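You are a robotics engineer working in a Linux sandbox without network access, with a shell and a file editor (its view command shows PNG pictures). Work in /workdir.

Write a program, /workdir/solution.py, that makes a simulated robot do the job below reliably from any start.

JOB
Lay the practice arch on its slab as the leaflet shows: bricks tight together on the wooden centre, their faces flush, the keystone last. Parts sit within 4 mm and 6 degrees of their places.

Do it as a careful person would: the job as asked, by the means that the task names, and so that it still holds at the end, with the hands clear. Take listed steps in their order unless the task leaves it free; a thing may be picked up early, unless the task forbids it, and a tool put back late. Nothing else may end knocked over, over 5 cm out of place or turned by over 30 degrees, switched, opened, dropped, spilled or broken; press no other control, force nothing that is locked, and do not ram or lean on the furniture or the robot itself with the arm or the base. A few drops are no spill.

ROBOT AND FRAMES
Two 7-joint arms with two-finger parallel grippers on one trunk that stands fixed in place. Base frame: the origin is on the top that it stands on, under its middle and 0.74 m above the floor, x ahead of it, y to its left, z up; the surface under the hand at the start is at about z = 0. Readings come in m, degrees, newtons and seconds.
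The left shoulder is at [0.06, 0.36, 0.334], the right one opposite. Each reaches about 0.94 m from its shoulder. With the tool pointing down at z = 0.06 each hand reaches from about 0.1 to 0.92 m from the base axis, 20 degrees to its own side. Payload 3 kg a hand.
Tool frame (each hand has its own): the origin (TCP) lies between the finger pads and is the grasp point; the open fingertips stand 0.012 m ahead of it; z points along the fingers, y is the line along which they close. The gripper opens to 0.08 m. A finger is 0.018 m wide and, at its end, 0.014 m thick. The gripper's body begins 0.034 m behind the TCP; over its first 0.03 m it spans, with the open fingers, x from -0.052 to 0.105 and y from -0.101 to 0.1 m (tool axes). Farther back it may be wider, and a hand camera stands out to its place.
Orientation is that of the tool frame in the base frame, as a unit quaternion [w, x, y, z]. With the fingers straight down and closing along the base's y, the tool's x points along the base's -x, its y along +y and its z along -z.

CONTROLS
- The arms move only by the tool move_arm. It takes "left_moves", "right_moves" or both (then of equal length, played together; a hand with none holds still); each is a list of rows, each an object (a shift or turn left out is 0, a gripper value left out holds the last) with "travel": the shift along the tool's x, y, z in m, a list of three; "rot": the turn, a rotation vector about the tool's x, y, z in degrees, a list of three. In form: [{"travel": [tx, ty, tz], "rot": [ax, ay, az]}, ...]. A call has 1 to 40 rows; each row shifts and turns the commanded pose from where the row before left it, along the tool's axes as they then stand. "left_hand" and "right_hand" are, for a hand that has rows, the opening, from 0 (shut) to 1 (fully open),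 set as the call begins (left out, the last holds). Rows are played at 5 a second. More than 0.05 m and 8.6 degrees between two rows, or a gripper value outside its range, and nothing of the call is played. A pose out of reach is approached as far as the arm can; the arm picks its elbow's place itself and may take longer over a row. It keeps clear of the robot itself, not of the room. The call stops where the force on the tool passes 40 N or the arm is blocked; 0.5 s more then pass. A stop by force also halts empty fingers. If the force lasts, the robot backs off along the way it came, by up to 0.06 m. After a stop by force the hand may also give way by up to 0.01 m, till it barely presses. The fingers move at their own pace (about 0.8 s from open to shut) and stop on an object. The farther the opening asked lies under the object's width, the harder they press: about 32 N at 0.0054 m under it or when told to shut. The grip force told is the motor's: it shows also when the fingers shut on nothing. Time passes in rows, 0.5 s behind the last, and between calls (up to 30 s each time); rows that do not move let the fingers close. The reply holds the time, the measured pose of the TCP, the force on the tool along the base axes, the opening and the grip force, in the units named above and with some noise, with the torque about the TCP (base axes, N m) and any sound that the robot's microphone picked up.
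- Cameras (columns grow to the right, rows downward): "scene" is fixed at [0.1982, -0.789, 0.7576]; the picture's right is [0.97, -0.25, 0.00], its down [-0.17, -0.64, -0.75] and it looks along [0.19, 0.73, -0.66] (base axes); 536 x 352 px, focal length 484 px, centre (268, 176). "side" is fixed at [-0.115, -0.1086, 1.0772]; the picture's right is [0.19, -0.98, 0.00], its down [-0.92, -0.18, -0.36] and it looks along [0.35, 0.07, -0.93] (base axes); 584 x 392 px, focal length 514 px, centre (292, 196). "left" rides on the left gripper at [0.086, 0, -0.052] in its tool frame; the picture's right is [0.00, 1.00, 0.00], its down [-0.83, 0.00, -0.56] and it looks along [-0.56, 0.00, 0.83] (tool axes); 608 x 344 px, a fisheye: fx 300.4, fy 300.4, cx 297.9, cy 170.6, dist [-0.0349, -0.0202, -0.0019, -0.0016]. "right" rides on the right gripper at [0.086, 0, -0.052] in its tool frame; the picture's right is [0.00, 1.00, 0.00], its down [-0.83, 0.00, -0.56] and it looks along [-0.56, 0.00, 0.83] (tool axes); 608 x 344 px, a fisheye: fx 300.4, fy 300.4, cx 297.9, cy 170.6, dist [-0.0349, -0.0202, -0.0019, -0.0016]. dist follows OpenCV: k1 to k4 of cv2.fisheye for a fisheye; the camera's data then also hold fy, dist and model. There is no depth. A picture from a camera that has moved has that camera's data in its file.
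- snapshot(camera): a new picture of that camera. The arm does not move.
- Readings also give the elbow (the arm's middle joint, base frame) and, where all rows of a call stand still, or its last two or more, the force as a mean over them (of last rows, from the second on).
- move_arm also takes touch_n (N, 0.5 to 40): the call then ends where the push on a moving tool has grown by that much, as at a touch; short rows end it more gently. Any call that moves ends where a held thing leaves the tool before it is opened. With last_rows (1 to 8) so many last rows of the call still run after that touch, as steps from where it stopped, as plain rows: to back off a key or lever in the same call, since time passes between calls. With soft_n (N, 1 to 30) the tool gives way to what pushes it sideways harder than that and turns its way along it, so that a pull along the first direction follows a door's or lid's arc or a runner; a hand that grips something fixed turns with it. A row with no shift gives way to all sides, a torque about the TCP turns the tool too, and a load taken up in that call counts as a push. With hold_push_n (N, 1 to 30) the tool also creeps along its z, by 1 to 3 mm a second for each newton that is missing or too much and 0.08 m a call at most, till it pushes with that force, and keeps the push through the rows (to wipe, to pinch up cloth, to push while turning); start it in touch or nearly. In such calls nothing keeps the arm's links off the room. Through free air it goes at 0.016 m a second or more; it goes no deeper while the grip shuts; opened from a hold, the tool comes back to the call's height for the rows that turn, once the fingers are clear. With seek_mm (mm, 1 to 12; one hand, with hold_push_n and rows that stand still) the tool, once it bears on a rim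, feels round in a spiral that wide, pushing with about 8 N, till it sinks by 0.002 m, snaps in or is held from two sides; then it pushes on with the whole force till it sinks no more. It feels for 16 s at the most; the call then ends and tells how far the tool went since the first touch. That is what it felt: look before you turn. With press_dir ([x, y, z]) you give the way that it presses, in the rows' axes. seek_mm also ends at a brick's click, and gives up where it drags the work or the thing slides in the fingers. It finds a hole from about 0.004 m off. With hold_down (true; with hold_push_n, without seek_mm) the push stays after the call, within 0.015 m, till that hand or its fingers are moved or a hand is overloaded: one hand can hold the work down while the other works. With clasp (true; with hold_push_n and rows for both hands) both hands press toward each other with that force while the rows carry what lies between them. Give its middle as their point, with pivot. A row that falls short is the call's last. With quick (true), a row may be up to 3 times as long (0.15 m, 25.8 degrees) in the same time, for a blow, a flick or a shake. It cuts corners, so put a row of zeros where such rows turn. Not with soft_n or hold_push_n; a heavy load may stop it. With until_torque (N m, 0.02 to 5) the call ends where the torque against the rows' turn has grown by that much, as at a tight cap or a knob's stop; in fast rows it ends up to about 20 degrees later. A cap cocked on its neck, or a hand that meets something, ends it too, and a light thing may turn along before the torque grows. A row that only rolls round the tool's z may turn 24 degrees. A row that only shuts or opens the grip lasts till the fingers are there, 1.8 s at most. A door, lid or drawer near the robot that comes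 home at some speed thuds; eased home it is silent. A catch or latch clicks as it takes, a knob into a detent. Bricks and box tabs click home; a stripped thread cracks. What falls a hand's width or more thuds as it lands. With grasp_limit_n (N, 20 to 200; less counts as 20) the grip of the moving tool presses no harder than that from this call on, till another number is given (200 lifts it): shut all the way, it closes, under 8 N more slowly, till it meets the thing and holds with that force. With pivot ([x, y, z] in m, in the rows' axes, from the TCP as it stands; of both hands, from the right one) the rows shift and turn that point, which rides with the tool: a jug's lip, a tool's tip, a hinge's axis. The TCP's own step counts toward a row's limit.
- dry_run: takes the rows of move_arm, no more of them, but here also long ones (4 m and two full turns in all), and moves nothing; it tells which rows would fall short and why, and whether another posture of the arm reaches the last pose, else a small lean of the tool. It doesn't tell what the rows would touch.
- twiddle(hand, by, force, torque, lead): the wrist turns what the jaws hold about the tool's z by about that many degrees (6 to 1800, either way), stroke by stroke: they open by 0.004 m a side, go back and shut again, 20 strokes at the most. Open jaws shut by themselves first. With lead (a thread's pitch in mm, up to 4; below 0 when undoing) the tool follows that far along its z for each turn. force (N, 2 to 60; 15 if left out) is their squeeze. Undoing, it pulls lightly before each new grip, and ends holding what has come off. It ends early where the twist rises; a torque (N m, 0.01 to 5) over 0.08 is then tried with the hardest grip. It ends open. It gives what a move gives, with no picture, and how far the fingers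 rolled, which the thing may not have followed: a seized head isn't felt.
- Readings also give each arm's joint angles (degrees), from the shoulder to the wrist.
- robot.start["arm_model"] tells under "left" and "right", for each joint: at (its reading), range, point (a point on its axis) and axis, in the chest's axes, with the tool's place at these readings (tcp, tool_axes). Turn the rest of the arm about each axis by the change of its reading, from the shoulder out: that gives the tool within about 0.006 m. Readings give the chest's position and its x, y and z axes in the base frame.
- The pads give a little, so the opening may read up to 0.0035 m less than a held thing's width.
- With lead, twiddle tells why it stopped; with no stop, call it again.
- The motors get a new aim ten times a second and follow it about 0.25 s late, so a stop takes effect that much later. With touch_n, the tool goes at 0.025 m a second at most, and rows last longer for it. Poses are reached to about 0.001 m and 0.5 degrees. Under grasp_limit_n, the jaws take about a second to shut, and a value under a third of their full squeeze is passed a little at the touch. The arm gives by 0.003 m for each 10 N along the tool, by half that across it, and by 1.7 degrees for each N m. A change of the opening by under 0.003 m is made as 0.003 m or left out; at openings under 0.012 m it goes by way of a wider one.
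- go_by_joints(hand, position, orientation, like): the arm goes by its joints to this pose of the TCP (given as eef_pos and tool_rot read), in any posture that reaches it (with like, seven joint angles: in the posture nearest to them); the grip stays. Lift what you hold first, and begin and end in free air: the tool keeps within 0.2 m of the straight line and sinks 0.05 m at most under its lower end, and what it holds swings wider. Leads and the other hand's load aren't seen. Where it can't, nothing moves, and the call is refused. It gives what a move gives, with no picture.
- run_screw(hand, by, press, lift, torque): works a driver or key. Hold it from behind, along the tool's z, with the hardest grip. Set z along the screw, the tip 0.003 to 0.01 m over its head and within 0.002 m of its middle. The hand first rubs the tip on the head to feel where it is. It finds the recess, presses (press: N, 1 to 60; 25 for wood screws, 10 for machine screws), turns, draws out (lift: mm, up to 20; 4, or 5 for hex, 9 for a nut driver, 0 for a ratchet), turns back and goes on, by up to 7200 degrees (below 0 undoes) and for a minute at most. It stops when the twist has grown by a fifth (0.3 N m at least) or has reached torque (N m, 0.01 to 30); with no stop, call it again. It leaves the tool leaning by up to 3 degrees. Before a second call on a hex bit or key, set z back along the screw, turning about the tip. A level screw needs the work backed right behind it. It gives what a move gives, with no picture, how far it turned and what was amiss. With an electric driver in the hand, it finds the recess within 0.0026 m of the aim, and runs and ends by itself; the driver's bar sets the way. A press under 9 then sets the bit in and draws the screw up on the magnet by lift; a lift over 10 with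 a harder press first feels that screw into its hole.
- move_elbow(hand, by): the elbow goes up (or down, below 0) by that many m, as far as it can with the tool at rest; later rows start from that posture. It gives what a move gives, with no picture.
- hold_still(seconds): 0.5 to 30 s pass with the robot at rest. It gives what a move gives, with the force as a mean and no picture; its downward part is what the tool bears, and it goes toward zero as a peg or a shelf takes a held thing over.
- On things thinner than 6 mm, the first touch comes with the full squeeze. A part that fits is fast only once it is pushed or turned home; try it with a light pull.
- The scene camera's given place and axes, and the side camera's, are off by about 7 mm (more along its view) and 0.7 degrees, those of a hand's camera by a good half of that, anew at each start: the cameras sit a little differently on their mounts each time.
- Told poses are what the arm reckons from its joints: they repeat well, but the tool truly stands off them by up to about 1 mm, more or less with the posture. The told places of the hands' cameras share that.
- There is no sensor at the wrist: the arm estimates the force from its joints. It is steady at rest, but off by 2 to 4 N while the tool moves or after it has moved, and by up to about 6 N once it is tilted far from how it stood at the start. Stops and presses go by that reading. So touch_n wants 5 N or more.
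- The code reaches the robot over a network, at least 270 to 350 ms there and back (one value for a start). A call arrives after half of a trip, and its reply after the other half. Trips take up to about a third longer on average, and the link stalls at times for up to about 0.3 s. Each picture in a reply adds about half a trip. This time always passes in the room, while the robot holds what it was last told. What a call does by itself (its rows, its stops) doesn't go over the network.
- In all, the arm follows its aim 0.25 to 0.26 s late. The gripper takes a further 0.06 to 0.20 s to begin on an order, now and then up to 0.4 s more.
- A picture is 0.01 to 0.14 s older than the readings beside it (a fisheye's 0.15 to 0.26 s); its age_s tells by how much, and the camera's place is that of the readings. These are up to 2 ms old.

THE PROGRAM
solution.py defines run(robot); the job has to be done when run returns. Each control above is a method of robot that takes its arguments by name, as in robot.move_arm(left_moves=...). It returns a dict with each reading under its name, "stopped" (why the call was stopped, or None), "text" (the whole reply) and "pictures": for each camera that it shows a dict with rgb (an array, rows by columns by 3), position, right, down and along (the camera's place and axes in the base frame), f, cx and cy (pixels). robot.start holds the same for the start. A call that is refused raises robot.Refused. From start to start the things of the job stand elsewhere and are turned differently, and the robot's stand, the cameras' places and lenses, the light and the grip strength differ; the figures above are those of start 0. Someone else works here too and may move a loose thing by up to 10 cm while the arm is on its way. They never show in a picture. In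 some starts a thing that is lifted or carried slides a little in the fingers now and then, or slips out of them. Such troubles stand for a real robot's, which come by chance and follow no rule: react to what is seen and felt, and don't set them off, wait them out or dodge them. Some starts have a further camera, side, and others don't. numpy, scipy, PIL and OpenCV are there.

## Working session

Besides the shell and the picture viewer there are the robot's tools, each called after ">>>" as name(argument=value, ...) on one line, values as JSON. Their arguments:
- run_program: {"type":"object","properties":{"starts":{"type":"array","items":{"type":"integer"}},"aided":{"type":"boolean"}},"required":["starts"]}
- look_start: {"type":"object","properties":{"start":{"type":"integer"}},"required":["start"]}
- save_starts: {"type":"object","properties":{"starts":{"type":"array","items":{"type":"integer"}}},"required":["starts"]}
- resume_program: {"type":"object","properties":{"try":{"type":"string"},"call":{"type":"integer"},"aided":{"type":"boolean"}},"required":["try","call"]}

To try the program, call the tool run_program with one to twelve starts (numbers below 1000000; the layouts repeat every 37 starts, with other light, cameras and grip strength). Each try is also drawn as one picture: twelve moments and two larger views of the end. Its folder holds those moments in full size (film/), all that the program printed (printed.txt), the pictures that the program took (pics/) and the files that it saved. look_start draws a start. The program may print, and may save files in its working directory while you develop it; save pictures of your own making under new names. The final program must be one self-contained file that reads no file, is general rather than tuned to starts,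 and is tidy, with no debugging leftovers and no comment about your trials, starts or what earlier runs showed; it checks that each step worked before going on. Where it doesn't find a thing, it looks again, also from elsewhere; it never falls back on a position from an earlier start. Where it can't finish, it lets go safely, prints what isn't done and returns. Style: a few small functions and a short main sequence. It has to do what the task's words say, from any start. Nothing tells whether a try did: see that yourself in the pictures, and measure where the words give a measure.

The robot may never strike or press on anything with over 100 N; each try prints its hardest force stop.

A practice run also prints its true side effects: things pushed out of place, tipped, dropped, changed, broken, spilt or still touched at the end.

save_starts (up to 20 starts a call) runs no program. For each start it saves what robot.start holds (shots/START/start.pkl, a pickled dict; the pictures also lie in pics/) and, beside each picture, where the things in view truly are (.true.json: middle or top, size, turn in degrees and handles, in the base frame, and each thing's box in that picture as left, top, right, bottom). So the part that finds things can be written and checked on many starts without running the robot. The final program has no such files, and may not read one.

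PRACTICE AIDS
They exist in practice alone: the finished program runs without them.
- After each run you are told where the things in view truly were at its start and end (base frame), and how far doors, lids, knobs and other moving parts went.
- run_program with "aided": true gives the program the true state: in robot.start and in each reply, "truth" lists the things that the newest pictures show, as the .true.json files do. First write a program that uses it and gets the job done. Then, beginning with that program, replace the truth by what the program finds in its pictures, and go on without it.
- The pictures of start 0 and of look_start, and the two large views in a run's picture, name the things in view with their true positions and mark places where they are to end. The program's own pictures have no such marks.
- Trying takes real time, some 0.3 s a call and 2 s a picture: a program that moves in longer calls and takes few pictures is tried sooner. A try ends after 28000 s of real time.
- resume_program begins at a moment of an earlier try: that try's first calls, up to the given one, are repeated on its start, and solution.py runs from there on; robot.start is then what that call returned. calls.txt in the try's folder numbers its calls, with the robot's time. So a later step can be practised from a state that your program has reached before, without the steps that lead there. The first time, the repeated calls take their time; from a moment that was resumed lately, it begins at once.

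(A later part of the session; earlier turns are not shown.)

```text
go right [ 0.353 -0.532  0.327] err [-0.1  0.7  0.6] 0.44 None 49.8 [] 4.65 [9.6, -46.8, -22.6, 160.7, -53.7, 70.9, -125.3]
snap 6 4.54 None
go right [ 0.396 -0.272  0.368] err [ 0.1 -0.3  1. ] 0.24 None 53.9 [] 2.73 [18.7, -30.5, 6.1, 142.8, -18.1, 80.1, -62.0]
snap 7 4.86 None
go right [ 0.34  -0.11   0.341] err [ 0.2 -0.  -0. ] 0.27 None 58.8 [] 6.77 [46.6, -32.0, -2.3, 149.0, -7.6, 61.7, -123.0]
snap 8 4.5 None
go right [ 0.471 -0.069  0.364] err [-0.1  1.   0. ] 0.29 None 65.7 [] 10.06 [27.9, 8.7, 4.9, 100.3, 6.3, 98.2, 17.8]
snap 9 7.38 None
go right [ 0.35 -0.6   0.38] err [-1.4 -0.8 -2.3] 0.51 None 71.2 [] 5.48 [5.2, -41.8, -37.4, 142.0, -24.4, 74.9, -47.6]

start 3: the program ran to its end; ended at 71 s after 36 calls; force stops 0; side effects: none; picture: runs/007_start3/film.png
truly, at the start (base frame, m): arch slab middle [0.349, -0.433, 0.045], turned -91.0 degrees; arch centre middle [0.472, -0.532, 0.034], turned 97.0 degrees; pier brick middle [0.471, -0.177, 0.017], turned 150.0 degrees; skewback middle [0.321, -0.123, 0.019], turned -69.0 degrees; pier brick middle [0.101, -0.693, 0.017], turned -108.0 degrees; skewback middle [0.437, -0.68, 0.019], turned 15.0 degrees; arch brick middle [0.191, -0.27, 0.028], turned 69.0 degrees; arch brick middle [0.208, -0.409, 0.028], turned 149.0 degrees; arch brick middle [0.138, -0.156, 0.028], turned 23.0 degrees; arch brick middle [0.216, -0.649, 0.028], turned 177.0 degrees; arch brick middle [0.325, -0.836, 0.028], turned 47.0 degrees; arch brick middle [0.14, -0.506, 0.028], turned 160.0 degrees; keystone middle [0.412, -0.762, 0.036], turned 164.0 degrees; filling collar middle [0.377, 0.01, 0.01], turned 0.0 degrees; leaflet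 middle [0.625, -0.459, 0.133], turned -90.0 degrees; wing nut middle [0.372, 0.105, 0.012], turned -10.0 degrees
truly, at the end (base frame, m): arch slab middle [0.349, -0.433, 0.045], turned -91.0 degrees; arch centre middle [0.472, -0.532, 0.034], turned 97.0 degrees; pier brick middle [0.471, -0.177, 0.017], turned 150.0 degrees; skewback middle [0.321, -0.123, 0.019], turned -69.0 degrees; pier brick middle [0.101, -0.693, 0.017], turned -108.0 degrees; skewback middle [0.437, -0.68, 0.019], turned 15.0 degrees; arch brick middle [0.191, -0.27, 0.028], turned 69.0 degrees; arch brick middle [0.208, -0.409, 0.028], turned 149.0 degrees; arch brick middle [0.138, -0.156, 0.028], turned 23.0 degrees; arch brick middle [0.216, -0.649, 0.028], turned 177.0 degrees; arch brick middle [0.325, -0.836, 0.028], turned 47.0 degrees; arch brick middle [0.14, -0.506, 0.028], turned 160.0 degrees; keystone middle [0.412, -0.762, 0.036], turned 164.0 degrees; divider middle [0.272, 0.593, 0.031], turned -90.0 degrees; divider middle [0.272, 0.629, 0.031], turned -90.0 degrees; divider middle [0.272, 0.557, 0.031], turned -90.0 degrees
go left [ 0.48  -0.102  0.38 ] err [-0.2  0.2  0.3] 0.16 None 1.5 [] 1.44 [42.1, 11.8, 6.3, 96.1, -1.6, 72.0, 48.7]
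go right [ 0.069 -0.78   0.38 ] err [ 0.3  0.4 -0.1] 0.11 None 3.2 [] 1.32 [-87.7, -24.4, -1.0, 136.7, -0.4, 67.7, -88.4]
go left [0.4  0.6  0.38] err [-0.2 -0.4 -1.3] 0.26 None 7.6 [] 3.5 [11.8, -33.7, -40.3, 136.3, -22.0, 72.0, -16.4]
go right [ 0.4  -0.6   0.38] err [ 0.   0.6 -0.6] 0.2 None 10.5 [] 3.36 [-70.7, -29.5, 31.0, 136.7, 15.5, 69.9, -48.4]
go left [0.468 0.556 0.362] err [ 0.7 -0.2  1.1] 0.56 None 12.3 [] 1.78 [18.9, -0.4, -38.5, 112.5, -12.7, 95.6, -16.6]
snap 0 4.56 None
go left [0.353 0.532 0.327] err [-0.8 -0.  -1.1] 0.5 None 18.9 [] 4.29 [27.0, -54.1, -35.9, 159.6, -62.6, 83.0, -118.6]
snap 1 2.58 None
go left [0.396 0.272 0.368] err [0.1 0.4 0.1] 0.19 None 22.9 [] 2.46 [38.8, -30.7, -11.2, 142.1, -25.3, 83.5, -54.6]
snap 2 2.57 None
go left [0.34  0.11  0.341] err [ 0.3 -0.7 -0.5] 0.6 None 27.8 [] 3.24 [65.3, -33.5, -19.0, 148.4, -18.3, 64.0, -113.7]
snap 3 2.3 None
go left [0.471 0.069 0.364] err [ 0.5  0.9 -0.6] 0.42 None 34.7 [] 6.32 [45.7, 9.0, -14.6, 100.4, 8.7, 98.5, 15.7]
snap 4 3.82 None
go left [0.35 0.6  0.38] err [-0.4 -1.4 -0.6] 0.27 None 40.9 [] 7.91 [23.0, -53.9, -48.2, 140.6, -37.3, 83.3, -35.3]
go right [ 0.468 -0.556  0.362] err [ 0.3 -0.   0.6] 0.16 None 42.8 [] 4.47 [-73.0, -0.9, 53.0, 112.8, -12.3, 95.2, -17.1]
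snap 5 4.48 None
go right [ 0.353 -0.532  0.327] err [-0.1  0.5  0. ] 0.26 None 49.3 [] 8.96 [-35.7, -46.5, 18.2, 164.5, -23.4, 50.5, -148.4]
snap 6 7.37 None
go right [ 0.396 -0.272  0.368] err [-0.3 -0.4 -0.6] 0.42 None 53.3 [] 3.91 [-31.2, -47.4, 47.5, 143.4, 9.1, 77.6, -89.2]
snap 7 5.41 None
go right [ 0.34  -0.11   0.341] err [-0.9  1.  -0.1] 0.13 None 58.1 [] 4.11 [4.1, -39.9, 36.3, 148.4, 19.1, 64.4, -145.5]
snap 8 3.38 None
go right [ 0.471 -0.069  0.364] err [ 0.3 -0.2  0.1] 0.25 None 65.1 [] 6.44 [-80.4, -34.6, 95.8, 98.4, 31.0, 107.5, -4.9]
snap 9 2.24 None
go right [ 0.35 -0.6   0.38] err [ 0.6 -0.3 -1.5] 0.31 None 70.5 [] 4.11 [-61.1, -34.1, 18.4, 142.8, 10.9, 70.4, -79.2]

start 4: the program ran to its end; ended at 71 s after 36 calls; force stops 0; side effects: none; picture: runs/007_start4/film.png
truly, at the start (base frame, m): arch slab middle [0.354, -0.115, 0.045], turned -87.0 degrees; arch centre middle [0.306, -0.402, 0.034], turned -94.0 degrees; pier brick middle [0.403, 0.183, 0.017], turned -1.0 degrees; skewback middle [0.106, 0.186, 0.019], turned -114.0 degrees; pier brick middle [0.466, -0.34, 0.017], turned -180.0 degrees; skewback middle [0.206, -0.345, 0.019], turned -30.0 degrees; arch brick middle [0.217, 0.178, 0.028], turned 136.0 degrees; arch brick middle [0.193, -0.201, 0.028], turned -124.0 degrees; arch brick middle [0.521, 0.063, 0.028], turned 109.0 degrees; arch brick middle [0.218, -0.03, 0.028], turned 68.0 degrees; arch brick middle [0.482, -0.512, 0.028], turned -118.0 degrees; arch brick middle [0.153, -0.475, 0.028], turned 55.0 degrees; keystone middle [0.493, -0.243, 0.036], turned 35.0 degrees; leaflet middle [0.646, -0.224, 0.133], turned -90.0 degrees; filling collar middle [0.377, 0.31, 0.01], turned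 0.0 degrees; wing nut middle [0.372, 0.405, 0.012], turned -10.0 degrees
truly, at the end (base frame, m): arch slab middle [0.354, -0.115, 0.045], turned -87.0 degrees; arch centre middle [0.306, -0.402, 0.034], turned -94.0 degrees; pier brick middle [0.403, 0.183, 0.017], turned -1.0 degrees; skewback middle [0.106, 0.186, 0.019], turned -114.0 degrees; pier brick middle [0.466, -0.34, 0.017], turned -180.0 degrees; skewback middle [0.206, -0.345, 0.019], turned -30.0 degrees; arch brick middle [0.217, 0.178, 0.028], turned 136.0 degrees; arch brick middle [0.193, -0.201, 0.028], turned -124.0 degrees; arch brick middle [0.521, 0.063, 0.028], turned 109.0 degrees; arch brick middle [0.218, -0.03, 0.028], turned 68.0 degrees; arch brick middle [0.482, -0.512, 0.028], turned -118.0 degrees; arch brick middle [0.153, -0.475, 0.028], turned 55.0 degrees; keystone middle [0.493, -0.243, 0.036], turned 35.0 degrees; mould plate middle [0.352, 0.615, 0.049], turned -90.0 degrees; mould wall middle [0.467, 0.49, 0.025], turned 91.0 degrees; mould wall middle [0.459, 0.74, 0.025], turned -89.0 degrees
go left [0.48  0.151 0.38 ] err [-0.1  0.4  0.8] 0.11 None 1.9 [] 1.86 [18.3, -15.7, 7.5, 128.4, 2.3, 67.1, 24.7]
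go right [ 0.48  -0.256  0.38 ] err [-0.4  0.  -0.9] 0.23 None 3.3 [] 1.49 [6.6, -22.3, 6.6, 134.8, 2.6, 67.2, 11.8]
go left [0.4  0.6  0.38] err [-0.4 -0.4  0.1] 0.16 None 6.7 [] 3.08 [-1.9, -29.0, -29.1, 136.7, -14.4, 69.8, -22.6]
go right [ 0.4  -0.6   0.38] err [-0.8 -0.3  0.3] 0.11 None 9.6 [] 3.4 [-9.8, -27.3, -22.4, 136.9, -10.8, 68.9, -25.9]
go left [0.468 0.556 0.362] err [-0.3  0.5 -0.2] 0.2 None 12.2 [] 2.6 [3.2, -0.5, -22.7, 112.8, -13.2, 95.4, -16.3]
snap 0 3.94 None
go left [0.353 0.532 0.327] err [-0.1 -0.  -0.8] 0.17 None 18.8 [] 8.02 [13.5, -48.0, -26.1, 160.4, -55.7, 73.1, -123.5]
snap 1 5.8 None
go left [0.396 0.272 0.368] err [-0.7 -0.6 -0.2] 0.28 None 23.0 [] 5.02 [23.8, -30.2, 1.9, 142.7, -20.0, 80.9, -60.0]
snap 2 6.72 None
go left [0.34  0.11  0.341] err [-0.8 -0.4 -0.6] 0.56 None 28.7 [] 6.35 [51.0, -32.4, -6.2, 149.3, -10.0, 61.7, -121.3]
snap 3 6.6 None
go left [0.471 0.069 0.364] err [ 1.6 -0.3 -1.2] 0.49 None 35.6 [] 7.1 [32.1, 9.0, 0.3, 100.1, 6.6, 98.4, 17.5]
snap 4 3.27 None
go left [0.35 0.6  0.38] err [-2.6  0.  -0.1] 0.15 None 41.3 [] 5.82 [10.3, -45.0, -40.7, 141.8, -28.3, 77.1, -44.0]
go right [ 0.468 -0.556  0.362] err [-0.1  0.5 -0.1] 0.42 None 43.1 [] 2.69 [-5.0, -0.7, -14.6, 113.0, -12.9, 95.1, -16.5]
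snap 5 2.56 None
go right [ 0.353 -0.532  0.327] err [-0.5  0.2  0.4] 0.24 None 49.6 [] 4.54 [7.2, -46.2, -20.8, 160.8, -52.3, 69.6, -126.1]
snap 6 2.86 None
go right [ 0.396 -0.272  0.368] err [ 0.5  0.7 -0.5] 0.45 None 53.7 [] 2.32 [16.4, -30.4, 8.3, 142.9, -17.3, 79.6, -62.6]
snap 7 2.44 None
go right [ 0.34  -0.11   0.341] err [-0.6 -0.7  0.3] 0.21 None 58.6 [] 2.89 [44.6, -32.1, -0.5, 149.1, -6.4, 61.8, -124.3]
snap 8 1.69 None
go right [ 0.471 -0.069  0.364] err [ 1.1  1.1 -0.1] 0.31 None 65.5 [] 4.71 [26.0, 9.0, 6.9, 100.0, 6.1, 98.3, 18.2]
snap 9 1.66 None
go right [ 0.35 -0.6   0.38] err [-1.9 -0.2 -1.3] 0.33 None 70.9 [] 2.66 [2.2, -40.7, -35.1, 142.3, -22.6, 74.1, -49.1]

start 5: the program ran to its end; ended at 67 s after 36 calls; force stops 0; side effects: none; picture: runs/007_start5/film.png
truly, at the start (base frame, m): arch slab middle [0.344, -0.052, 0.045], turned -90.0 degrees; arch centre middle [0.464, -0.036, 0.034], turned -98.0 degrees; pier brick middle [0.401, 0.205, 0.017], turned 147.0 degrees; skewback middle [0.077, 0.188, 0.019], turned -37.0 degrees; pier brick middle [0.459, -0.348, 0.017], turned -90.0 degrees; skewback middle [0.215, -0.407, 0.019], turned 67.0 degrees; arch brick middle [0.201, 0.127, 0.028], turned 151.0 degrees; arch brick middle [0.173, -0.099, 0.028], turned -17.0 degrees; arch brick middle [0.268, 0.266, 0.028], turned 170.0 degrees; arch brick middle [0.364, -0.373, 0.028], turned 82.0 degrees; arch brick middle [0.243, -0.124, 0.028], turned 179.0 degrees; arch brick middle [0.202, -0.23, 0.028], turned 178.0 degrees; keystone middle [0.269, -0.277, 0.036], turned -162.0 degrees; leaflet middle [0.621, -0.087, 0.133], turned -87.0 degrees
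truly, at the end (base frame, m): arch slab middle [0.344, -0.052, 0.045], turned -90.0 degrees; arch centre middle [0.464, -0.036, 0.034], turned -98.0 degrees; pier brick middle [0.401, 0.205, 0.017], turned 147.0 degrees; skewback middle [0.077, 0.188, 0.019], turned -37.0 degrees; pier brick middle [0.459, -0.348, 0.017], turned -90.0 degrees; skewback middle [0.215, -0.407, 0.019], turned 67.0 degrees; arch brick middle [0.201, 0.127, 0.028], turned 151.0 degrees; arch brick middle [0.173, -0.099, 0.028], turned -17.0 degrees; arch brick middle [0.268, 0.266, 0.028], turned 170.0 degrees; arch brick middle [0.364, -0.373, 0.028], turned 82.0 degrees; arch brick middle [0.243, -0.124, 0.028], turned 179.0 degrees; arch brick middle [0.202, -0.23, 0.028], turned 178.0 degrees; keystone middle [0.269, -0.277, 0.036], turned -162.0 degrees; mould wall middle [0.467, 0.59, 0.025], turned 91.0 degrees; wing nut middle [0.372, 0.505, 0.012], turned -10.0 degrees; spacer middle [0.247, 0.575, 0.01], turned -90.0 degrees
go left [0.48  0.078 0.38 ] err [-0.6 -0.2 -0.3] 0.11 None 1.3 [] 0.93 [26.4, -9.2, 7.1, 121.9, 1.2, 67.3, 33.0]
go right [ 0.459 -0.321  0.38 ] err [-0.7  0.1  0.5] 0.11 None 2.5 [] 0.69 [2.8, -28.1, 2.6, 139.6, 1.2, 68.3, 4.6]
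go left [0.4  0.6  0.38] err [-0.1  1.1 -0.2] 0.28 None 6.1 [] 2.34 [4.3, -30.5, -34.4, 136.3, -17.5, 70.7, -20.3]
go right [ 0.4  -0.6   0.38] err [ 0.3 -1.   0.1] 0.16 None 8.5 [] 1.77 [-10.6, -26.8, -21.8, 136.7, -10.2, 68.8, -26.5]
go left [0.468 0.556 0.362] err [ 0.  -1.   0.6] 0.17 None 10.2 [] 1.04 [10.0, -0.7, -29.4, 112.8, -13.0, 95.4, -16.2]
snap 0 2.62 None
go left [0.353 0.532 0.327] err [ 0.6  0.6 -0.6] 0.02 None 16.6 [] 4.02 [18.4, -49.7, -29.9, 160.0, -58.3, 76.2, -121.5]
snap 1 2.18 None
go left [0.396 0.272 0.368] err [-1.  -0.2  1.6] 0.17 None 20.5 [] 1.92 [29.0, -30.4, -2.7, 142.5, -21.7, 81.9, -58.6]
snap 2 2.39 None
go left [0.34  0.11  0.341] err [ 0.7 -1.4  0.1] 0.12 None 25.2 [] 2.66 [56.3, -32.2, -11.1, 148.5, -12.8, 62.7, -118.4]
snap 3 2.28 None
go left [0.471 0.069 0.364] err [0.3 0.2 0.2] 0.2 None 32.1 [] 4.89 [37.2, 8.6, -5.2, 100.4, 7.2, 98.3, 16.8]
snap 4 2.73 None
go left [0.35 0.6  0.38] err [-2.  -0.1 -2.2] 0.27 None 37.6 [] 3.95 [14.9, -47.9, -43.9, 141.6, -31.5, 78.7, -41.1]
go right [ 0.468 -0.556  0.362] err [0.2 0.5 0.3] 0.17 None 39.4 [] 2.48 [-6.0, -0.6, -13.5, 112.8, -12.9, 95.4, -16.3]
snap 5 3.18 None
go right [ 0.353 -0.532  0.327] err [-0.6 -0.4  0.5] 0.26 None 45.7 [] 5.07 [5.4, -45.9, -19.5, 161.1, -51.7, 68.5, -126.9]
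snap 6 3.9 None
go right [ 0.396 -0.272  0.368] err [-0.2 -0.3 -0.3] 0.33 None 49.7 [] 2.76 [14.6, -30.6, 9.8, 142.9, -16.6, 79.6, -63.4]
snap 7 3.46 None
go right [ 0.34  -0.11   0.341] err [-0.1 -0.  -0.4] 0.37 None 54.5 [] 3.46 [43.2, -32.2, 0.9, 149.3, -5.7, 61.2, -124.7]
snap 8 3.14 None
go right [ 0.471 -0.069  0.364] err [-0.4  0.6  0.3] 0.15 None 61.2 [] 8.56 [24.4, 8.5, 8.7, 100.7, 5.9, 97.9, 18.3]
snap 9 5.05 None
go right [ 0.35 -0.6   0.38] err [1.3 0.5 1.5] 0.23 None 67.3 [] 7.42 [1.2, -39.8, -33.7, 141.9, -21.9, 73.9, -49.7]

start 6: the program ran to its end; ended at 68 s after 36 calls; force stops 0; side effects: none; picture: runs/007_start6/film.png
truly, at the start (base frame, m): arch slab middle [0.349, -0.006, 0.045], turned -85.0 degrees; arch centre middle [0.469, -0.036, 0.034], turned -91.0 degrees; pier brick middle [0.519, 0.296, 0.017], turned 4.0 degrees; skewback middle [0.201, 0.047, 0.019], turned 56.0 degrees; pier brick middle [0.41, -0.274, 0.017], turned 88.0 degrees; skewback middle [0.273, -0.232, 0.019], turned 6.0 degrees; arch brick middle [0.468, 0.087, 0.028], turned -94.0 degrees; arch brick middle [0.185, 0.195, 0.028], turned 32.0 degrees; arch brick middle [0.437, 0.26, 0.028], turned 164.0 degrees; arch brick middle [0.504, -0.381, 0.028], turned 88.0 degrees; arch brick middle [0.311, -0.366, 0.028], turned -130.0 degrees; arch brick middle [0.157, -0.249, 0.028], turned 109.0 degrees; keystone middle [0.52, -0.281, 0.036], turned -135.0 degrees; leaflet middle [0.625, 0.022, 0.133], turned -94.0 degrees; filling collar middle [0.377, 0.41, 0.01], turned 0.0 degrees
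truly, at the end (base frame, m): arch slab middle [0.349, -0.006, 0.045], turned -85.0 degrees; arch centre middle [0.469, -0.036, 0.034], turned -91.0 degrees; pier brick middle [0.519, 0.296, 0.017], turned 4.0 degrees; skewback middle [0.201, 0.047, 0.019], turned 56.0 degrees; pier brick middle [0.41, -0.274, 0.017], turned 88.0 degrees; skewback middle [0.273, -0.232, 0.019], turned 6.0 degrees; arch brick middle [0.468, 0.087, 0.028], turned -94.0 degrees; arch brick middle [0.185, 0.195, 0.028], turned 32.0 degrees; arch brick middle [0.437, 0.26, 0.028], turned 164.0 degrees; arch brick middle [0.504, -0.381, 0.028], turned 88.0 degrees; arch brick middle [0.311, -0.366, 0.028], turned -130.0 degrees; arch brick middle [0.157, -0.249, 0.028], turned 109.0 degrees; keystone middle [0.52, -0.281, 0.036], turned -135.0 degrees; mould wall middle [0.467, 0.59, 0.025], turned 92.0 degrees; wing nut middle [0.372, 0.505, 0.012], turned -10.0 degrees; spacer middle [0.247, 0.575, 0.01], turned -90.0 degrees
go left [0.48  0.146 0.38 ] err [-0.4 -0.5  0.7] 0.11 None 1.5 [] 1.61 [18.7, -15.3, 7.7, 128.0, 2.1, 67.1, 25.4]
go right [ 0.441 -0.347  0.38 ] err [-0.4 -0.3  0.5] 0.16 None 2.5 [] 1.02 [1.7, -31.6, 0.2, 142.3, -0.1, 69.2, 1.8]
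go left [0.4  0.6  0.38] err [-0.4  1.4  0.2] 0.23 None 5.8 [] 3.21 [-1.4, -28.9, -29.7, 136.5, -14.6, 69.9, -22.9]
go right [ 0.4  -0.6   0.38] err [-0.2 -0.7 -0.6] 0.2 None 8.1 [] 3.25 [-10.1, -27.0, -22.1, 136.9, -10.7, 68.7, -26.2]
go left [0.468 0.556 0.362] err [ 0.6 -0.5  0.4] 0.27 None 9.9 [] 2.18 [3.7, -0.5, -23.2, 112.7, -13.1, 95.4, -16.3]
snap 0 4.93 None
go left [0.353 0.532 0.327] err [ 0.7 -0.6 -0.3] 0.37 None 16.4 [] 8.11 [13.9, -47.8, -26.2, 160.1, -55.6, 73.4, -123.3]
snap 1 5.5 None
go left [0.396 0.272 0.368] err [-0.2 -0.3 -0.5] 0.4 None 20.4 [] 3.72 [24.2, -30.1, 1.4, 142.7, -20.1, 80.9, -59.7]
snap 2 8.27 None
go left [0.34  0.11  0.341] err [ 0.4 -0.5 -0.5] 0.47 None 25.2 [] 5.95 [51.1, -32.1, -6.3, 148.9, -10.3, 62.1, -120.6]
snap 3 5.54 None
go left [0.471 0.069 0.364] err [-0.   0.4  0.7] 0.15 None 32.0 [] 8.7 [32.3, 8.5, 0.0, 100.4, 6.8, 98.3, 17.2]
snap 4 3.11 None
go left [0.35 0.6  0.38] err [ 0.1 -1.3  0.5] 0.26 None 38.1 [] 4.95 [10.4, -44.7, -40.5, 141.7, -28.1, 76.8, -43.8]
go right [ 0.468 -0.556  0.362] err [ 0.6  0.4 -0.1] 0.33 None 40.0 [] 2.95 [-5.5, -0.4, -14.2, 112.7, -12.6, 95.4, -16.1]
snap 5 2.06 None
go right [ 0.353 -0.532  0.327] err [-0.4 -0.6  0.1] 0.3 None 46.6 [] 5.12 [5.7, -45.9, -19.7, 161.0, -52.0, 68.7, -126.6]
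snap 6 2.97 None
go right [ 0.396 -0.272  0.368] err [-0.9  0.6  1.4] 0.21 None 50.6 [] 2.62 [16.0, -30.7, 8.6, 142.8, -17.0, 79.9, -63.3]
snap 7 2.2 None
go right [ 0.34  -0.11   0.341] err [-0.3 -0.5  0.1] 0.23 None 55.4 [] 2.73 [44.3, -32.3, -0.2, 149.3, -6.3, 61.4, -124.3]
snap 8 1.62 None
go right [ 0.471 -0.069  0.364] err [ 0.7  0.5 -0.1] 0.45 None 62.2 [] 4.76 [25.6, 9.0, 7.3, 100.0, 6.0, 98.5, 18.3]
snap 9 1.65 None
go right [ 0.35 -0.6   0.38] err [-1.2 -0.1 -2.1] 0.52 None 67.6 [] 2.83 [1.5, -40.5, -34.7, 142.5, -22.2, 73.5, -49.6]

start 7: the program ran to its end; ended at 73 s after 36 calls; force stops 0; side effects: none; picture: runs/007_start7/film.png
truly, at the start (base frame, m): arch slab middle [0.325, -0.011, 0.045], turned -98.0 degrees; arch centre middle [0.449, -0.063, 0.034], turned -87.0 degrees; pier brick middle [0.463, 0.128, 0.017], turned 174.0 degrees; skewback middle [0.147, 0.199, 0.019], turned 1.0 degrees; pier brick middle [0.476, -0.382, 0.017], turned -70.0 degrees; skewback middle [0.065, -0.108, 0.019], turned -73.0 degrees; arch brick middle [0.181, 0.051, 0.028], turned -61.0 degrees; arch brick middle [0.459, 0.233, 0.028], turned -172.0 degrees; arch brick middle [0.352, 0.233, 0.028], turned -127.0 degrees; arch brick middle [0.319, -0.246, 0.028], turned 80.0 degrees; arch brick middle [0.081, -0.21, 0.028], turned -89.0 degrees; arch brick middle [0.249, -0.349, 0.028], turned -130.0 degrees; keystone middle [0.451, -0.225, 0.036], turned 35.0 degrees; leaflet middle [0.641, -0.025, 0.133], turned -90.0 degrees; filling collar middle [0.377, 0.41, 0.01], turned 0.0 degrees
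truly, at the end (base frame, m): arch slab middle [0.325, -0.011, 0.045], turned -98.0 degrees; arch centre middle [0.449, -0.063, 0.034], turned -87.0 degrees; pier brick middle [0.463, 0.128, 0.017], turned 174.0 degrees; skewback middle [0.147, 0.199, 0.019], turned 1.0 degrees; pier brick middle [0.476, -0.382, 0.017], turned -70.0 degrees; skewback middle [0.065, -0.108, 0.019], turned -73.0 degrees; arch brick middle [0.181, 0.051, 0.028], turned -61.0 degrees; arch brick middle [0.459, 0.233, 0.028], turned -172.0 degrees; arch brick middle [0.352, 0.233, 0.028], turned -127.0 degrees; arch brick middle [0.319, -0.246, 0.028], turned 80.0 degrees; arch brick middle [0.081, -0.21, 0.028], turned -89.0 degrees; arch brick middle [0.249, -0.349, 0.028], turned -130.0 degrees; keystone middle [0.451, -0.225, 0.036], turned 35.0 degrees; mould wall middle [0.467, 0.59, 0.025], turned 91.0 degrees; wing nut middle [0.372, 0.505, 0.012], turned -10.0 degrees; spacer middle [0.247, 0.575, 0.01], turned -90.0 degrees
go left [0.48 0.11 0.38] err [-0.4  0.  -0.4] 0.23 None 1.5 [] 1.52 [24.5, -12.2, 5.9, 125.1, 1.3, 66.9, 29.8]
go right [ 0.48  -0.314  0.38 ] err [0.2 0.4 0. ] 0.16 None 3.3 [] 1.55 [4.7, -23.8, 1.4, 136.1, 0.6, 67.6, 5.9]
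go left [0.4  0.6  0.38] err [ 0.  -0.3  0. ] 0.0 None 7.5 [] 3.33 [3.3, -30.4, -33.4, 136.6, -17.2, 70.4, -20.4]
go right [ 0.4  -0.6   0.38] err [ 0.9  0.5 -0.1] 0.0 None 10.6 [] 3.12 [-9.4, -27.1, -22.6, 136.8, -10.8, 68.8, -25.7]
go left [0.468 0.556 0.362] err [-0.8  0.5 -0.2] 0.21 None 13.2 [] 2.31 [8.8, -0.7, -28.5, 112.9, -13.0, 95.3, -16.3]
snap 0 3.24 None
go left [0.353 0.532 0.327] err [-0.2 -0.2  0.7] 0.13 None 19.7 [] 4.4 [17.8, -49.7, -29.2, 160.0, -57.8, 76.1, -121.9]
snap 1 5.23 None
go left [0.396 0.272 0.368] err [-0.7 -0.2 -0.1] 0.18 None 23.7 [] 3.77 [28.2, -30.3, -1.9, 142.7, -21.6, 81.6, -58.4]
snap 2 5.54 None
go left [0.34  0.11  0.341] err [-0.2 -0.5 -0.6] 0.12 None 28.6 [] 5.28 [55.9, -32.4, -10.8, 148.7, -12.7, 62.7, -118.6]
snap 3 7.34 None
go left [0.471 0.069 0.364] err [0.3 0.8 0.2] 0.3 None 35.5 [] 11.58 [37.0, 8.6, -5.0, 100.4, 7.3, 98.4, 16.8]
snap 4 3.31 None
go left [0.35 0.6  0.38] err [ 2.5 -0.4 -1.7] 0.26 None 41.7 [] 5.6 [14.2, -46.4, -43.3, 141.2, -30.4, 77.8, -42.0]
go right [ 0.468 -0.556  0.362] err [-1.  -1.2  0.8] 0.34 None 44.3 [] 3.96 [-4.8, -0.8, -15.0, 113.0, -13.0, 95.1, -16.5]
snap 5 2.69 None
go right [ 0.353 -0.532  0.327] err [0.5 0.8 0.3] 0.43 None 51.5 [] 5.23 [7.6, -45.9, -20.9, 160.6, -52.4, 69.9, -125.7]
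snap 6 3.13 None
go right [ 0.396 -0.272  0.368] err [-0.   0.6 -0.3] 0.25 None 55.7 [] 2.15 [16.7, -30.6, 7.9, 143.0, -17.3, 79.6, -62.6]
snap 7 2.44 None
go right [ 0.34  -0.11   0.341] err [-0.6 -0.6 -0.2] 0.56 None 60.6 [] 2.75 [45.0, -32.2, -0.8, 149.2, -6.8, 61.6, -124.2]
snap 8 1.84 None
go right [ 0.471 -0.069  0.364] err [ 0.9  0.5 -1.1] 0.6 None 67.4 [] 4.38 [26.2, 8.9, 6.6, 100.3, 6.2, 98.2, 18.4]
snap 9 1.8 None
go right [ 0.35 -0.6   0.38] err [ 0.4 -1.1 -1.5] 0.26 None 73.0 [] 3.31 [3.2, -40.7, -35.8, 142.1, -23.2, 74.1, -48.8]

start 8: the program ran to its end; ended at 72 s after 36 calls; force stops 0; side effects: none; picture: runs/007_start8/film.png
truly, at the start (base frame, m): arch slab middle [0.329, -0.053, 0.045], turned -88.0 degrees; arch centre middle [0.454, -0.082, 0.034], turned 80.0 degrees; pier brick middle [0.374, 0.214, 0.017], turned 75.0 degrees; skewback middle [0.477, 0.106, 0.019], turned -153.0 degrees; pier brick middle [0.238, -0.292, 0.017], turned 67.0 degrees; skewback middle [0.226, -0.443, 0.019], turned -112.0 degrees; arch brick middle [0.214, 0.284, 0.028], turned -128.0 degrees; arch brick middle [0.126, -0.009, 0.028], turned -167.0 degrees; arch brick middle [0.472, 0.251, 0.028], turned 74.0 degrees; arch brick middle [0.543, -0.4, 0.028], turned 140.0 degrees; arch brick middle [0.445, -0.375, 0.028], turned -136.0 degrees; arch brick middle [0.188, -0.166, 0.028], turned -90.0 degrees; keystone middle [0.204, -0.098, 0.036], turned -178.0 degrees; leaflet middle [0.641, 0.057, 0.133], turned -91.0 degrees; filling collar middle [0.377, 0.41, 0.01], turned 0.0 degrees
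truly, at the end (base frame, m): arch slab middle [0.329, -0.053, 0.045], turned -88.0 degrees; arch centre middle [0.454, -0.082, 0.034], turned 80.0 degrees; pier brick middle [0.374, 0.214, 0.017], turned 75.0 degrees; skewback middle [0.477, 0.106, 0.019], turned -153.0 degrees; pier brick middle [0.238, -0.292, 0.017], turned 67.0 degrees; skewback middle [0.226, -0.443, 0.019], turned -112.0 degrees; arch brick middle [0.214, 0.284, 0.028], turned -128.0 degrees; arch brick middle [0.126, -0.009, 0.028], turned -167.0 degrees; arch brick middle [0.472, 0.251, 0.028], turned 74.0 degrees; arch brick middle [0.543, -0.4, 0.028], turned 140.0 degrees; arch brick middle [0.445, -0.375, 0.028], turned -136.0 degrees; arch brick middle [0.188, -0.166, 0.028], turned -90.0 degrees; keystone middle [0.204, -0.098, 0.036], turned -178.0 degrees; mould wall middle [0.467, 0.59, 0.025], turned 92.0 degrees; wing nut middle [0.372, 0.505, 0.012], turned -10.0 degrees; spacer middle [0.247, 0.575, 0.01], turned -90.0 degrees
go left [0.48  0.119 0.38 ] err [0.4 0.3 0.2] 0.16 None 1.5 [] 1.1 [68.7, -16.1, -35.8, 125.6, -10.2, 67.7, 38.0]
go right [ 0.48  -0.299  0.38 ] err [-0.1 -0.1  0.6] 0.11 None 3.1 [] 1.36 [4.7, -23.6, 3.1, 135.8, 1.3, 67.6, 7.1]
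go left [0.4  0.6  0.38] err [ 0.  -0.8 -0.3] 0.0 None 7.3 [] 3.23 [38.3, -54.1, -56.0, 133.9, -42.4, 85.4, 1.4]
go right [ 0.4  -0.6   0.38] err [-0.8 -0.2 -0.3] 0.11 None 9.9 [] 2.48 [-10.0, -27.2, -22.3, 137.0, -10.7, 68.8, -26.1]
go left [0.468 0.556 0.362] err [-0.6  1.8 -0.9] 0.06 None 12.7 [] 2.47 [74.1, -21.2, -85.2, 111.4, -27.1, 101.8, -1.8]
snap 0 2.88 None
go left [0.353 0.532 0.327] err [-0.6 -0.2 -0.2] 0.4 None 19.3 [] 4.76 [51.8, -74.4, -49.0, 157.5, -74.7, 108.6, -110.1]
snap 1 2.2 None
go left [0.396 0.272 0.368] err [ 0.4 -0.3 -0.5] 0.4 None 23.4 [] 2.21 [74.7, -40.1, -39.6, 140.0, -39.0, 94.7, -40.1]
snap 2 4.65 None
go left [0.34  0.11  0.341] err [ 1.2 -0.1  0.5] 0.21 None 28.3 [] 2.89 [101.8, -50.1, -48.4, 145.7, -41.9, 77.6, -93.7]
snap 3 3.12 None
go left [0.471 0.069 0.364] err [-0.2 -0.3  0.5] 0.14 None 35.4 [] 6.26 [88.6, 16.5, -62.9, 100.2, 17.4, 100.4, 7.5]
snap 4 3.67 None
go left [0.35 0.6  0.38] err [ 0.4 -1.2 -1. ] 0.42 None 41.7 [] 7.68 [44.7, -77.0, -53.7, 137.4, -53.8, 103.3, -19.2]
go right [ 0.468 -0.556  0.362] err [ 0.2  1.  -0.6] 0.32 None 43.7 [] 5.67 [-5.3, -0.6, -14.2, 113.0, -12.9, 95.1, -16.4]
snap 5 5.14 None
go right [ 0.353 -0.532  0.327] err [-0.   0.3  0.8] 0.45 None 50.2 [] 9.97 [7.0, -45.9, -20.5, 160.6, -52.2, 69.6, -126.3]
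snap 6 6.75 None
go right [ 0.396 -0.272  0.368] err [-2.2 -0.5 -0.5] 0.31 None 54.4 [] 3.67 [16.1, -30.9, 8.5, 143.2, -17.1, 79.8, -63.3]
snap 7 5.35 None
go right [ 0.34  -0.11   0.341] err [0.7 0.1 0.5] 0.37 None 59.3 [] 4.41 [44.3, -32.1, -0.2, 149.1, -6.5, 61.4, -123.8]
snap 8 3.36 None
go right [ 0.471 -0.069  0.364] err [ 0.1  0.4 -1.1] 0.39 None 66.3 [] 6.6 [25.8, 8.8, 7.1, 100.4, 6.0, 98.2, 18.1]
snap 9 2.39 None
go right [ 0.35 -0.6   0.38] err [ 0.7 -0.4 -1.7] 0.5 None 71.9 [] 3.74 [2.0, -40.1, -34.9, 142.2, -22.2, 73.6, -49.7]

start 13: the program ran to its end; ended at 69 s after 36 calls; force stops 0; side effects: none; picture: runs/007_start13/film.png
truly, at the start (base frame, m): arch slab middle [0.22, 0.109, 0.045], turned -1.0 degrees; arch centre middle [0.485, -0.066, 0.034], turned -81.0 degrees; pier brick middle [0.503, 0.263, 0.017], turned -180.0 degrees; skewback middle [0.459, 0.158, 0.019], turned 96.0 degrees; pier brick middle [0.505, -0.34, 0.017], turned 136.0 degrees; skewback middle [0.327, -0.022, 0.019], turned 23.0 degrees; arch brick middle [0.255, -0.121, 0.028], turned -172.0 degrees; arch brick middle [0.24, 0.302, 0.028], turned 83.0 degrees; arch brick middle [0.371, 0.265, 0.028], turned -161.0 degrees; arch brick middle [0.102, -0.159, 0.028], turned 161.0 degrees; arch brick middle [0.231, -0.408, 0.028], turned 116.0 degrees; arch brick middle [0.262, -0.272, 0.028], turned 40.0 degrees; keystone middle [0.409, -0.197, 0.036], turned -142.0 degrees; leaflet middle [0.647, -0.021, 0.133], turned -89.0 degrees; filling collar middle [0.377, 0.41, 0.01], turned 0.0 degrees
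truly, at the end (base frame, m): arch slab middle [0.22, 0.109, 0.045], turned -1.0 degrees; arch centre middle [0.485, -0.066, 0.034], turned -81.0 degrees; pier brick middle [0.503, 0.263, 0.017], turned -180.0 degrees; skewback middle [0.459, 0.158, 0.019], turned 96.0 degrees; pier brick middle [0.505, -0.34, 0.017], turned 136.0 degrees; skewback middle [0.327, -0.022, 0.019], turned 23.0 degrees; arch brick middle [0.255, -0.121, 0.028], turned -172.0 degrees; arch brick middle [0.24, 0.302, 0.028], turned 83.0 degrees; arch brick middle [0.371, 0.265, 0.028], turned -161.0 degrees; arch brick middle [0.102, -0.159, 0.028], turned 161.0 degrees; arch brick middle [0.231, -0.408, 0.028], turned 116.0 degrees; arch brick middle [0.262, -0.272, 0.028], turned 40.0 degrees; keystone middle [0.409, -0.197, 0.036], turned -142.0 degrees; mould wall middle [0.467, 0.59, 0.025], turned 92.0 degrees; wing nut middle [0.372, 0.505, 0.012], turned -10.0 degrees; spacer middle [0.247, 0.575, 0.01], turned -90.0 degrees
go left [0.48  0.179 0.38 ] err [-0.2  0.4  0.3] 0.23 None 1.3 [] 0.8 [15.8, -17.8, 6.8, 130.6, 2.2, 67.0, 21.5]
go right [ 0.457 -0.262  0.38 ] err [-0.2  0.1  0.3] 0.11 None 2.6 [] 0.82 [1.7, -26.9, 10.8, 138.2, 5.2, 68.4, 9.4]
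go left [0.4  0.6  0.38] err [-0.1  1.1 -0.1] 0.26 None 5.6 [] 2.01 [-3.0, -28.5, -28.3, 136.6, -13.8, 69.7, -23.5]
go right [ 0.4  -0.6   0.38] err [ 0.3 -0.7  0.2] 0.2 None 8.4 [] 2.07 [-13.7, -26.3, -19.0, 136.7, -8.9, 68.7, -27.7]
go left [0.468 0.556 0.362] err [-0.2 -0.2  0.2] 0.32 None 10.2 [] 1.02 [2.0, -0.7, -21.5, 113.0, -13.0, 95.2, -16.4]
snap 0 2.53 None
go left [0.353 0.532 0.327] err [ 0.3  0.1 -0.1] 0.27 None 16.8 [] 4.39 [12.4, -47.6, -25.0, 160.5, -55.4, 72.5, -123.9]
snap 1 2.3 None
go left [0.396 0.272 0.368] err [0.2 0.  1.8] 0.36 None 20.9 [] 1.99 [21.6, -30.5, 3.6, 142.7, -19.1, 80.4, -60.9]
snap 2 2.84 None
go left [0.34  0.11  0.341] err [-0.3 -0.1 -0.8] 0.2 None 25.9 [] 2.54 [49.0, -32.0, -4.4, 148.9, -8.8, 62.0, -122.1]
snap 3 3.97 None
go left [0.471 0.069 0.364] err [-0.  -0.1 -0.1] 0.41 None 32.9 [] 4.68 [30.4, 8.6, 2.2, 100.5, 6.5, 98.1, 17.9]
snap 4 2.84 None
go left [0.35 0.6  0.38] err [ 0.3  0.8 -1.7] 0.5 None 38.5 [] 3.32 [9.1, -43.3, -40.1, 141.4, -26.7, 76.4, -45.6]
go right [ 0.468 -0.556  0.362] err [ 0.5 -0.   0.6] 0.3 None 40.4 [] 2.44 [-9.2, -0.6, -10.3, 112.8, -13.0, 95.2, -16.2]
snap 5 3.63 None
go right [ 0.353 -0.532  0.327] err [-0.3  1.3 -0.3] 0.24 None 46.9 [] 4.46 [3.2, -45.2, -17.3, 161.2, -50.3, 67.4, -127.3]
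snap 6 3.57 None
go right [ 0.396 -0.272  0.368] err [-0.4  0.2 -0.5] 0.18 None 51.1 [] 3.0 [12.4, -31.0, 11.8, 143.1, -15.7, 79.1, -64.5]
snap 7 3.31 None
go right [ 0.34  -0.11   0.341] err [ 0.7 -0.5 -0.3] 0.4 None 56.0 [] 3.46 [41.3, -31.9, 2.5, 149.0, -4.8, 61.6, -125.7]
snap 8 4.04 None
go right [ 0.471 -0.069  0.364] err [-0.2 -0.6  0.5] 0.35 None 63.0 [] 7.95 [22.5, 8.5, 10.5, 100.7, 5.8, 97.9, 18.5]
snap 9 4.18 None
go right [ 0.35 -0.6   0.38] err [-1.1  1.3 -0.1] 0.23 None 69.2 [] 7.38 [-1.9, -39.1, -31.6, 142.5, -20.2, 73.3, -51.1]

start 17: the program ran to its end; ended at 73 s after 36 calls; force stops 0; side effects: none; picture: runs/007_start17/film.png
truly, at the start (base frame, m): arch slab middle [0.318, 0.022, 0.045], turned 90.0 degrees; arch centre middle [0.423, 0.075, 0.034], turned -84.0 degrees; pier brick middle [0.54, 0.382, 0.017], turned -14.0 degrees; skewback middle [0.207, 0.326, 0.019], turned -96.0 degrees; pier brick middle [0.179, -0.048, 0.017], turned 104.0 degrees; skewback middle [0.305, -0.265, 0.019], turned 73.0 degrees; arch brick middle [0.052, 0.126, 0.028], turned 114.0 degrees; arch brick middle [0.28, 0.253, 0.028], turned -47.0 degrees; arch brick middle [0.426, 0.315, 0.028], turned 66.0 degrees; arch brick middle [0.162, 0.078, 0.028], turned -110.0 degrees; arch brick middle [0.387, -0.226, 0.028], turned 62.0 degrees; arch brick middle [0.205, -0.235, 0.028], turned -29.0 degrees; keystone middle [0.197, -0.161, 0.036], turned 15.0 degrees; leaflet middle [0.573, 0.032, 0.133], turned -90.0 degrees; filling collar middle [0.327, 0.51, 0.01], turned 0.0 degrees; wing nut middle [0.322, 0.605, 0.012], turned -10.0 degrees
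truly, at the end (base frame, m): arch slab middle [0.318, 0.022, 0.045], turned 90.0 degrees; arch centre middle [0.423, 0.075, 0.034], turned -84.0 degrees; pier brick middle [0.54, 0.382, 0.017], turned -14.0 degrees; skewback middle [0.207, 0.326, 0.019], turned -96.0 degrees; pier brick middle [0.179, -0.048, 0.017], turned 104.0 degrees; skewback middle [0.305, -0.265, 0.019], turned 73.0 degrees; arch brick middle [0.052, 0.126, 0.028], turned 114.0 degrees; arch brick middle [0.28, 0.253, 0.028], turned -47.0 degrees; arch brick middle [0.426, 0.315, 0.028], turned 66.0 degrees; arch brick middle [0.162, 0.078, 0.028], turned -110.0 degrees; arch brick middle [0.387, -0.226, 0.028], turned 62.0 degrees; arch brick middle [0.205, -0.235, 0.028], turned -29.0 degrees; keystone middle [0.197, -0.161, 0.036], turned 15.0 degrees; wing nut middle [0.322, 0.605, 0.012], turned -10.0 degrees; mould wall middle [0.417, 0.69, 0.025], turned 91.0 degrees; filling collar middle [0.327, 0.51, 0.01], turned 0.0 degrees
go left [0.48  0.424 0.38 ] err [-0.3  0.5  0. ] 0.11 None 1.3 [] 1.38 [-9.0, -23.5, 0.2, 135.8, 0.1, 67.6, -8.9]
go right [ 0.48 -0.02  0.38] err [-0.1  0.4  0.3] 0.11 None 3.3 [] 1.77 [29.1, -3.2, 9.7, 115.1, 0.5, 67.9, 38.6]
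go left [0.4  0.6  0.38] err [ 1.  -0.7  0.2] 0.0 None 6.0 [] 2.21 [-17.9, -25.9, -15.2, 137.0, -7.1, 68.3, -29.0]
go right [ 0.4  -0.6   0.38] err [ 0.2 -1.5 -0.4] 0.11 None 10.0 [] 5.22 [4.5, -30.6, -34.5, 136.3, -17.7, 70.6, -20.1]
go left [0.468 0.556 0.362] err [-0.1 -0.2 -0.5] 0.13 None 11.8 [] 2.13 [-13.5, -0.4, -6.1, 112.7, -12.8, 95.5, -16.5]
snap 0 4.01 None
go left [0.353 0.532 0.327] err [ 0.1 -0.3  0.8] 0.16 None 18.4 [] 6.48 [0.1, -44.8, -14.8, 161.4, -48.8, 65.6, -128.9]
snap 1 5.13 None
go left [0.396 0.272 0.368] err [-0.   1.4 -0.6] 0.44 None 23.4 [] 4.53 [7.9, -31.4, 15.3, 143.2, -13.9, 78.7, -66.4]
snap 2 9.02 None
go left [0.34  0.11  0.341] err [-0.9 -0.1 -0. ] 0.52 None 28.6 [] 6.15 [38.1, -32.4, 5.6, 149.3, -2.6, 61.3, -127.6]
snap 3 5.39 None
go left [0.471 0.069 0.364] err [0.4 0.3 0.4] 0.3 None 35.7 [] 9.48 [19.0, 8.8, 14.5, 100.5, 4.9, 97.9, 19.0]
snap 4 3.24 None
go left [0.35 0.6  0.38] err [-1.  -1.5 -1. ] 0.38 None 42.1 [] 5.55 [-6.1, -37.4, -28.2, 142.7, -17.5, 72.4, -53.2]
go right [ 0.468 -0.556  0.362] err [ 0.3  0.6 -0. ] 0.25 None 44.0 [] 2.71 [10.2, -0.6, -29.7, 112.8, -12.9, 95.3, -16.1]
snap 5 2.89 None
go right [ 0.353 -0.532  0.327] err [ 0.7 -0.6  0.1] 0.48 None 50.7 [] 4.73 [19.8, -50.3, -30.9, 159.8, -58.9, 77.2, -121.7]
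snap 6 3.2 None
go right [ 0.396 -0.272  0.368] err [-0.2  0.8  0.3] 0.43 None 55.0 [] 2.29 [30.4, -30.2, -3.8, 142.5, -22.4, 81.9, -57.3]
snap 7 2.31 None
go right [ 0.34  -0.11   0.341] err [-0.1 -0.3 -0.4] 0.08 None 60.0 [] 2.95 [56.5, -32.7, -11.4, 148.9, -12.9, 62.5, -118.6]
snap 8 2.28 None
go right [ 0.471 -0.069  0.364] err [-0.9  0.4  0.4] 0.23 None 67.4 [] 4.47 [37.5, 8.3, -5.4, 100.8, 7.2, 98.0, 16.9]
snap 9 1.53 None
go right [ 0.35 -0.6   0.38] err [-2.4  0.1  0.1] 0.23 None 73.1 [] 2.88 [15.9, -48.5, -44.2, 141.2, -32.1, 79.7, -40.3]

start 23: the program ran to its end; ended at 70 s after 36 calls; force stops 0; side effects: none; picture: runs/007_start23/film.png
truly, at the start (base frame, m): arch slab middle [0.362, -0.525, 0.045], turned -90.0 degrees; arch centre middle [0.18, -0.524, 0.034], turned 47.0 degrees; pier brick middle [0.445, -0.287, 0.017], turned -163.0 degrees; skewback middle [0.228, -0.187, 0.019], turned -151.0 degrees; pier brick middle [0.139, -0.837, 0.017], turned 98.0 degrees; skewback middle [0.473, -0.857, 0.019], turned 164.0 degrees; arch brick middle [0.475, -0.447, 0.028], turned -98.0 degrees; arch brick middle [0.237, -0.4, 0.028], turned -81.0 degrees; arch brick middle [0.396, -0.202, 0.028], turned -7.0 degrees; arch brick middle [0.486, -0.723, 0.028], turned 69.0 degrees; arch brick middle [0.164, -0.66, 0.028], turned 178.0 degrees; arch brick middle [0.408, -0.76, 0.028], turned -173.0 degrees; keystone middle [0.242, -0.706, 0.036], turned -148.0 degrees; mould wall middle [0.467, 0.09, 0.025], turned 92.0 degrees; leaflet middle [0.641, 0.215, 0.133], turned -90.0 degrees; wing nut middle [0.372, 0.005, 0.012], turned -10.0 degrees
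truly, at the end (base frame, m): arch slab middle [0.362, -0.525, 0.045], turned -90.0 degrees; arch centre middle [0.18, -0.524, 0.034], turned 47.0 degrees; pier brick middle [0.445, -0.287, 0.017], turned -163.0 degrees; skewback middle [0.228, -0.187, 0.019], turned -151.0 degrees; pier brick middle [0.139, -0.837, 0.017], turned 98.0 degrees; skewback middle [0.473, -0.857, 0.019], turned 164.0 degrees; arch brick middle [0.475, -0.447, 0.028], turned -98.0 degrees; arch brick middle [0.237, -0.4, 0.028], turned -81.0 degrees; arch brick middle [0.396, -0.202, 0.028], turned -7.0 degrees; arch brick middle [0.486, -0.723, 0.028], turned 69.0 degrees; arch brick middle [0.164, -0.66, 0.028], turned 178.0 degrees; arch brick middle [0.408, -0.76, 0.028], turned -173.0 degrees; keystone middle [0.242, -0.706, 0.036], turned -148.0 degrees; divider middle [0.272, 0.529, 0.031], turned -90.0 degrees; divider middle [0.272, 0.493, 0.031], turned -90.0 degrees; cell cover middle [0.372, 0.518, 0.02], turned -89.0 degrees
go left [ 0.48  -0.006  0.38 ] err [-0.5  0.  -0.8] 0.16 None 1.3 [] 1.17 [34.3, -0.4, 6.8, 112.0, -0.3, 68.2, 41.0]
go right [ 0.068 -0.78   0.38 ] err [-0.2 -0.4 -0.2] 0.11 None 2.7 [] 1.3 [-87.5, -24.2, -1.3, 136.5, -0.5, 67.6, -88.3]
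go left [0.4  0.6  0.38] err [-0.2 -0.6 -0.5] 0.26 None 6.8 [] 2.97 [7.8, -32.1, -37.0, 136.5, -19.7, 71.1, -18.4]
go right [ 0.4  -0.6   0.38] err [0.6 0.3 0.8] 0.34 None 9.6 [] 3.28 [-72.0, -29.9, 32.1, 136.4, 16.1, 70.2, -48.9]
go left [0.468 0.556 0.362] err [0.3 0.4 0.3] 0.53 None 11.4 [] 1.75 [14.0, -0.3, -33.7, 112.4, -12.6, 95.7, -16.4]
snap 0 4.19 None
go left [0.353 0.532 0.327] err [ 0.3 -0.2 -0.5] 0.36 None 17.9 [] 4.55 [23.2, -51.7, -33.2, 159.6, -60.5, 79.8, -120.0]
snap 1 1.98 None
go left [0.396 0.272 0.368] err [-0.1  0.9 -0.4] 0.22 None 22.1 [] 2.55 [35.0, -30.5, -7.9, 142.5, -24.2, 82.7, -55.9]
snap 2 4.02 None
go left [0.34  0.11  0.341] err [-0.9 -0.5  1.1] 0.33 None 26.9 [] 3.18 [60.6, -33.3, -14.9, 148.8, -15.4, 63.1, -116.3]
snap 3 2.16 None
go left [0.471 0.069 0.364] err [ 0.9 -0.2 -1. ] 0.32 None 33.6 [] 5.71 [41.5, 8.9, -9.9, 100.3, 8.1, 98.3, 16.1]
snap 4 3.39 None
go left [0.35 0.6  0.38] err [ 1.6 -1.   0.8] 0.17 None 39.8 [] 6.43 [19.8, -50.4, -46.4, 140.4, -34.3, 81.3, -38.1]
go right [ 0.468 -0.556  0.362] err [-0.2  0.2 -0.1] 0.36 None 41.5 [] 3.49 [-74.9, -0.6, 55.1, 112.7, -12.5, 95.5, -16.8]
snap 5 6.38 None
go right [ 0.353 -0.532  0.327] err [ 0.4  0.1 -0.2] 0.28 None 47.9 [] 7.98 [-36.3, -46.5, 18.8, 164.5, -23.2, 50.1, -148.6]
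snap 6 7.87 None
go right [ 0.396 -0.272  0.368] err [-0.7  0.1  0.4] 0.12 None 51.8 [] 4.57 [-31.4, -47.9, 47.6, 143.4, 9.7, 77.6, -89.8]
snap 7 5.91 None
go right [ 0.34  -0.11   0.341] err [ 0.7  0.2 -0.7] 0.36 None 56.6 [] 4.07 [4.1, -39.7, 36.2, 148.4, 19.0, 64.3, -145.2]
snap 8 2.91 None
go right [ 0.471 -0.069  0.364] err [-0.  -0.6 -0.3] 0.24 None 63.3 [] 6.24 [-80.3, -35.4, 95.3, 98.4, 31.5, 107.9, -5.4]
snap 9 1.9 None
go right [ 0.35 -0.6   0.38] err [ 1.1  0.6 -2.1] 0.23 None 69.4 [] 4.9 [-62.1, -34.4, 19.4, 142.9, 11.6, 70.3, -80.0]
```

```bash
cd /workdir; python3 - <<'E'
import cv2,numpy as np,pickle
rows=[]
for s,sel in((5,(0,1,2)),(5,(3,4,5)),(5,(6,7,8)),(23,(5,6,7)),(8,(7,8,9)),(13,(2,3,4))):
    L=pickle.load(open(f'runs/007_start{s}/log.pkl','rb'))
    rows.append(np.hstack([L[k]['pic']['rgb'][::-1,::-1,::-1] for k in sel]))
cv2.imwrite('v/a.png',np.vstack(rows))
E
```

```text
(no output)
```

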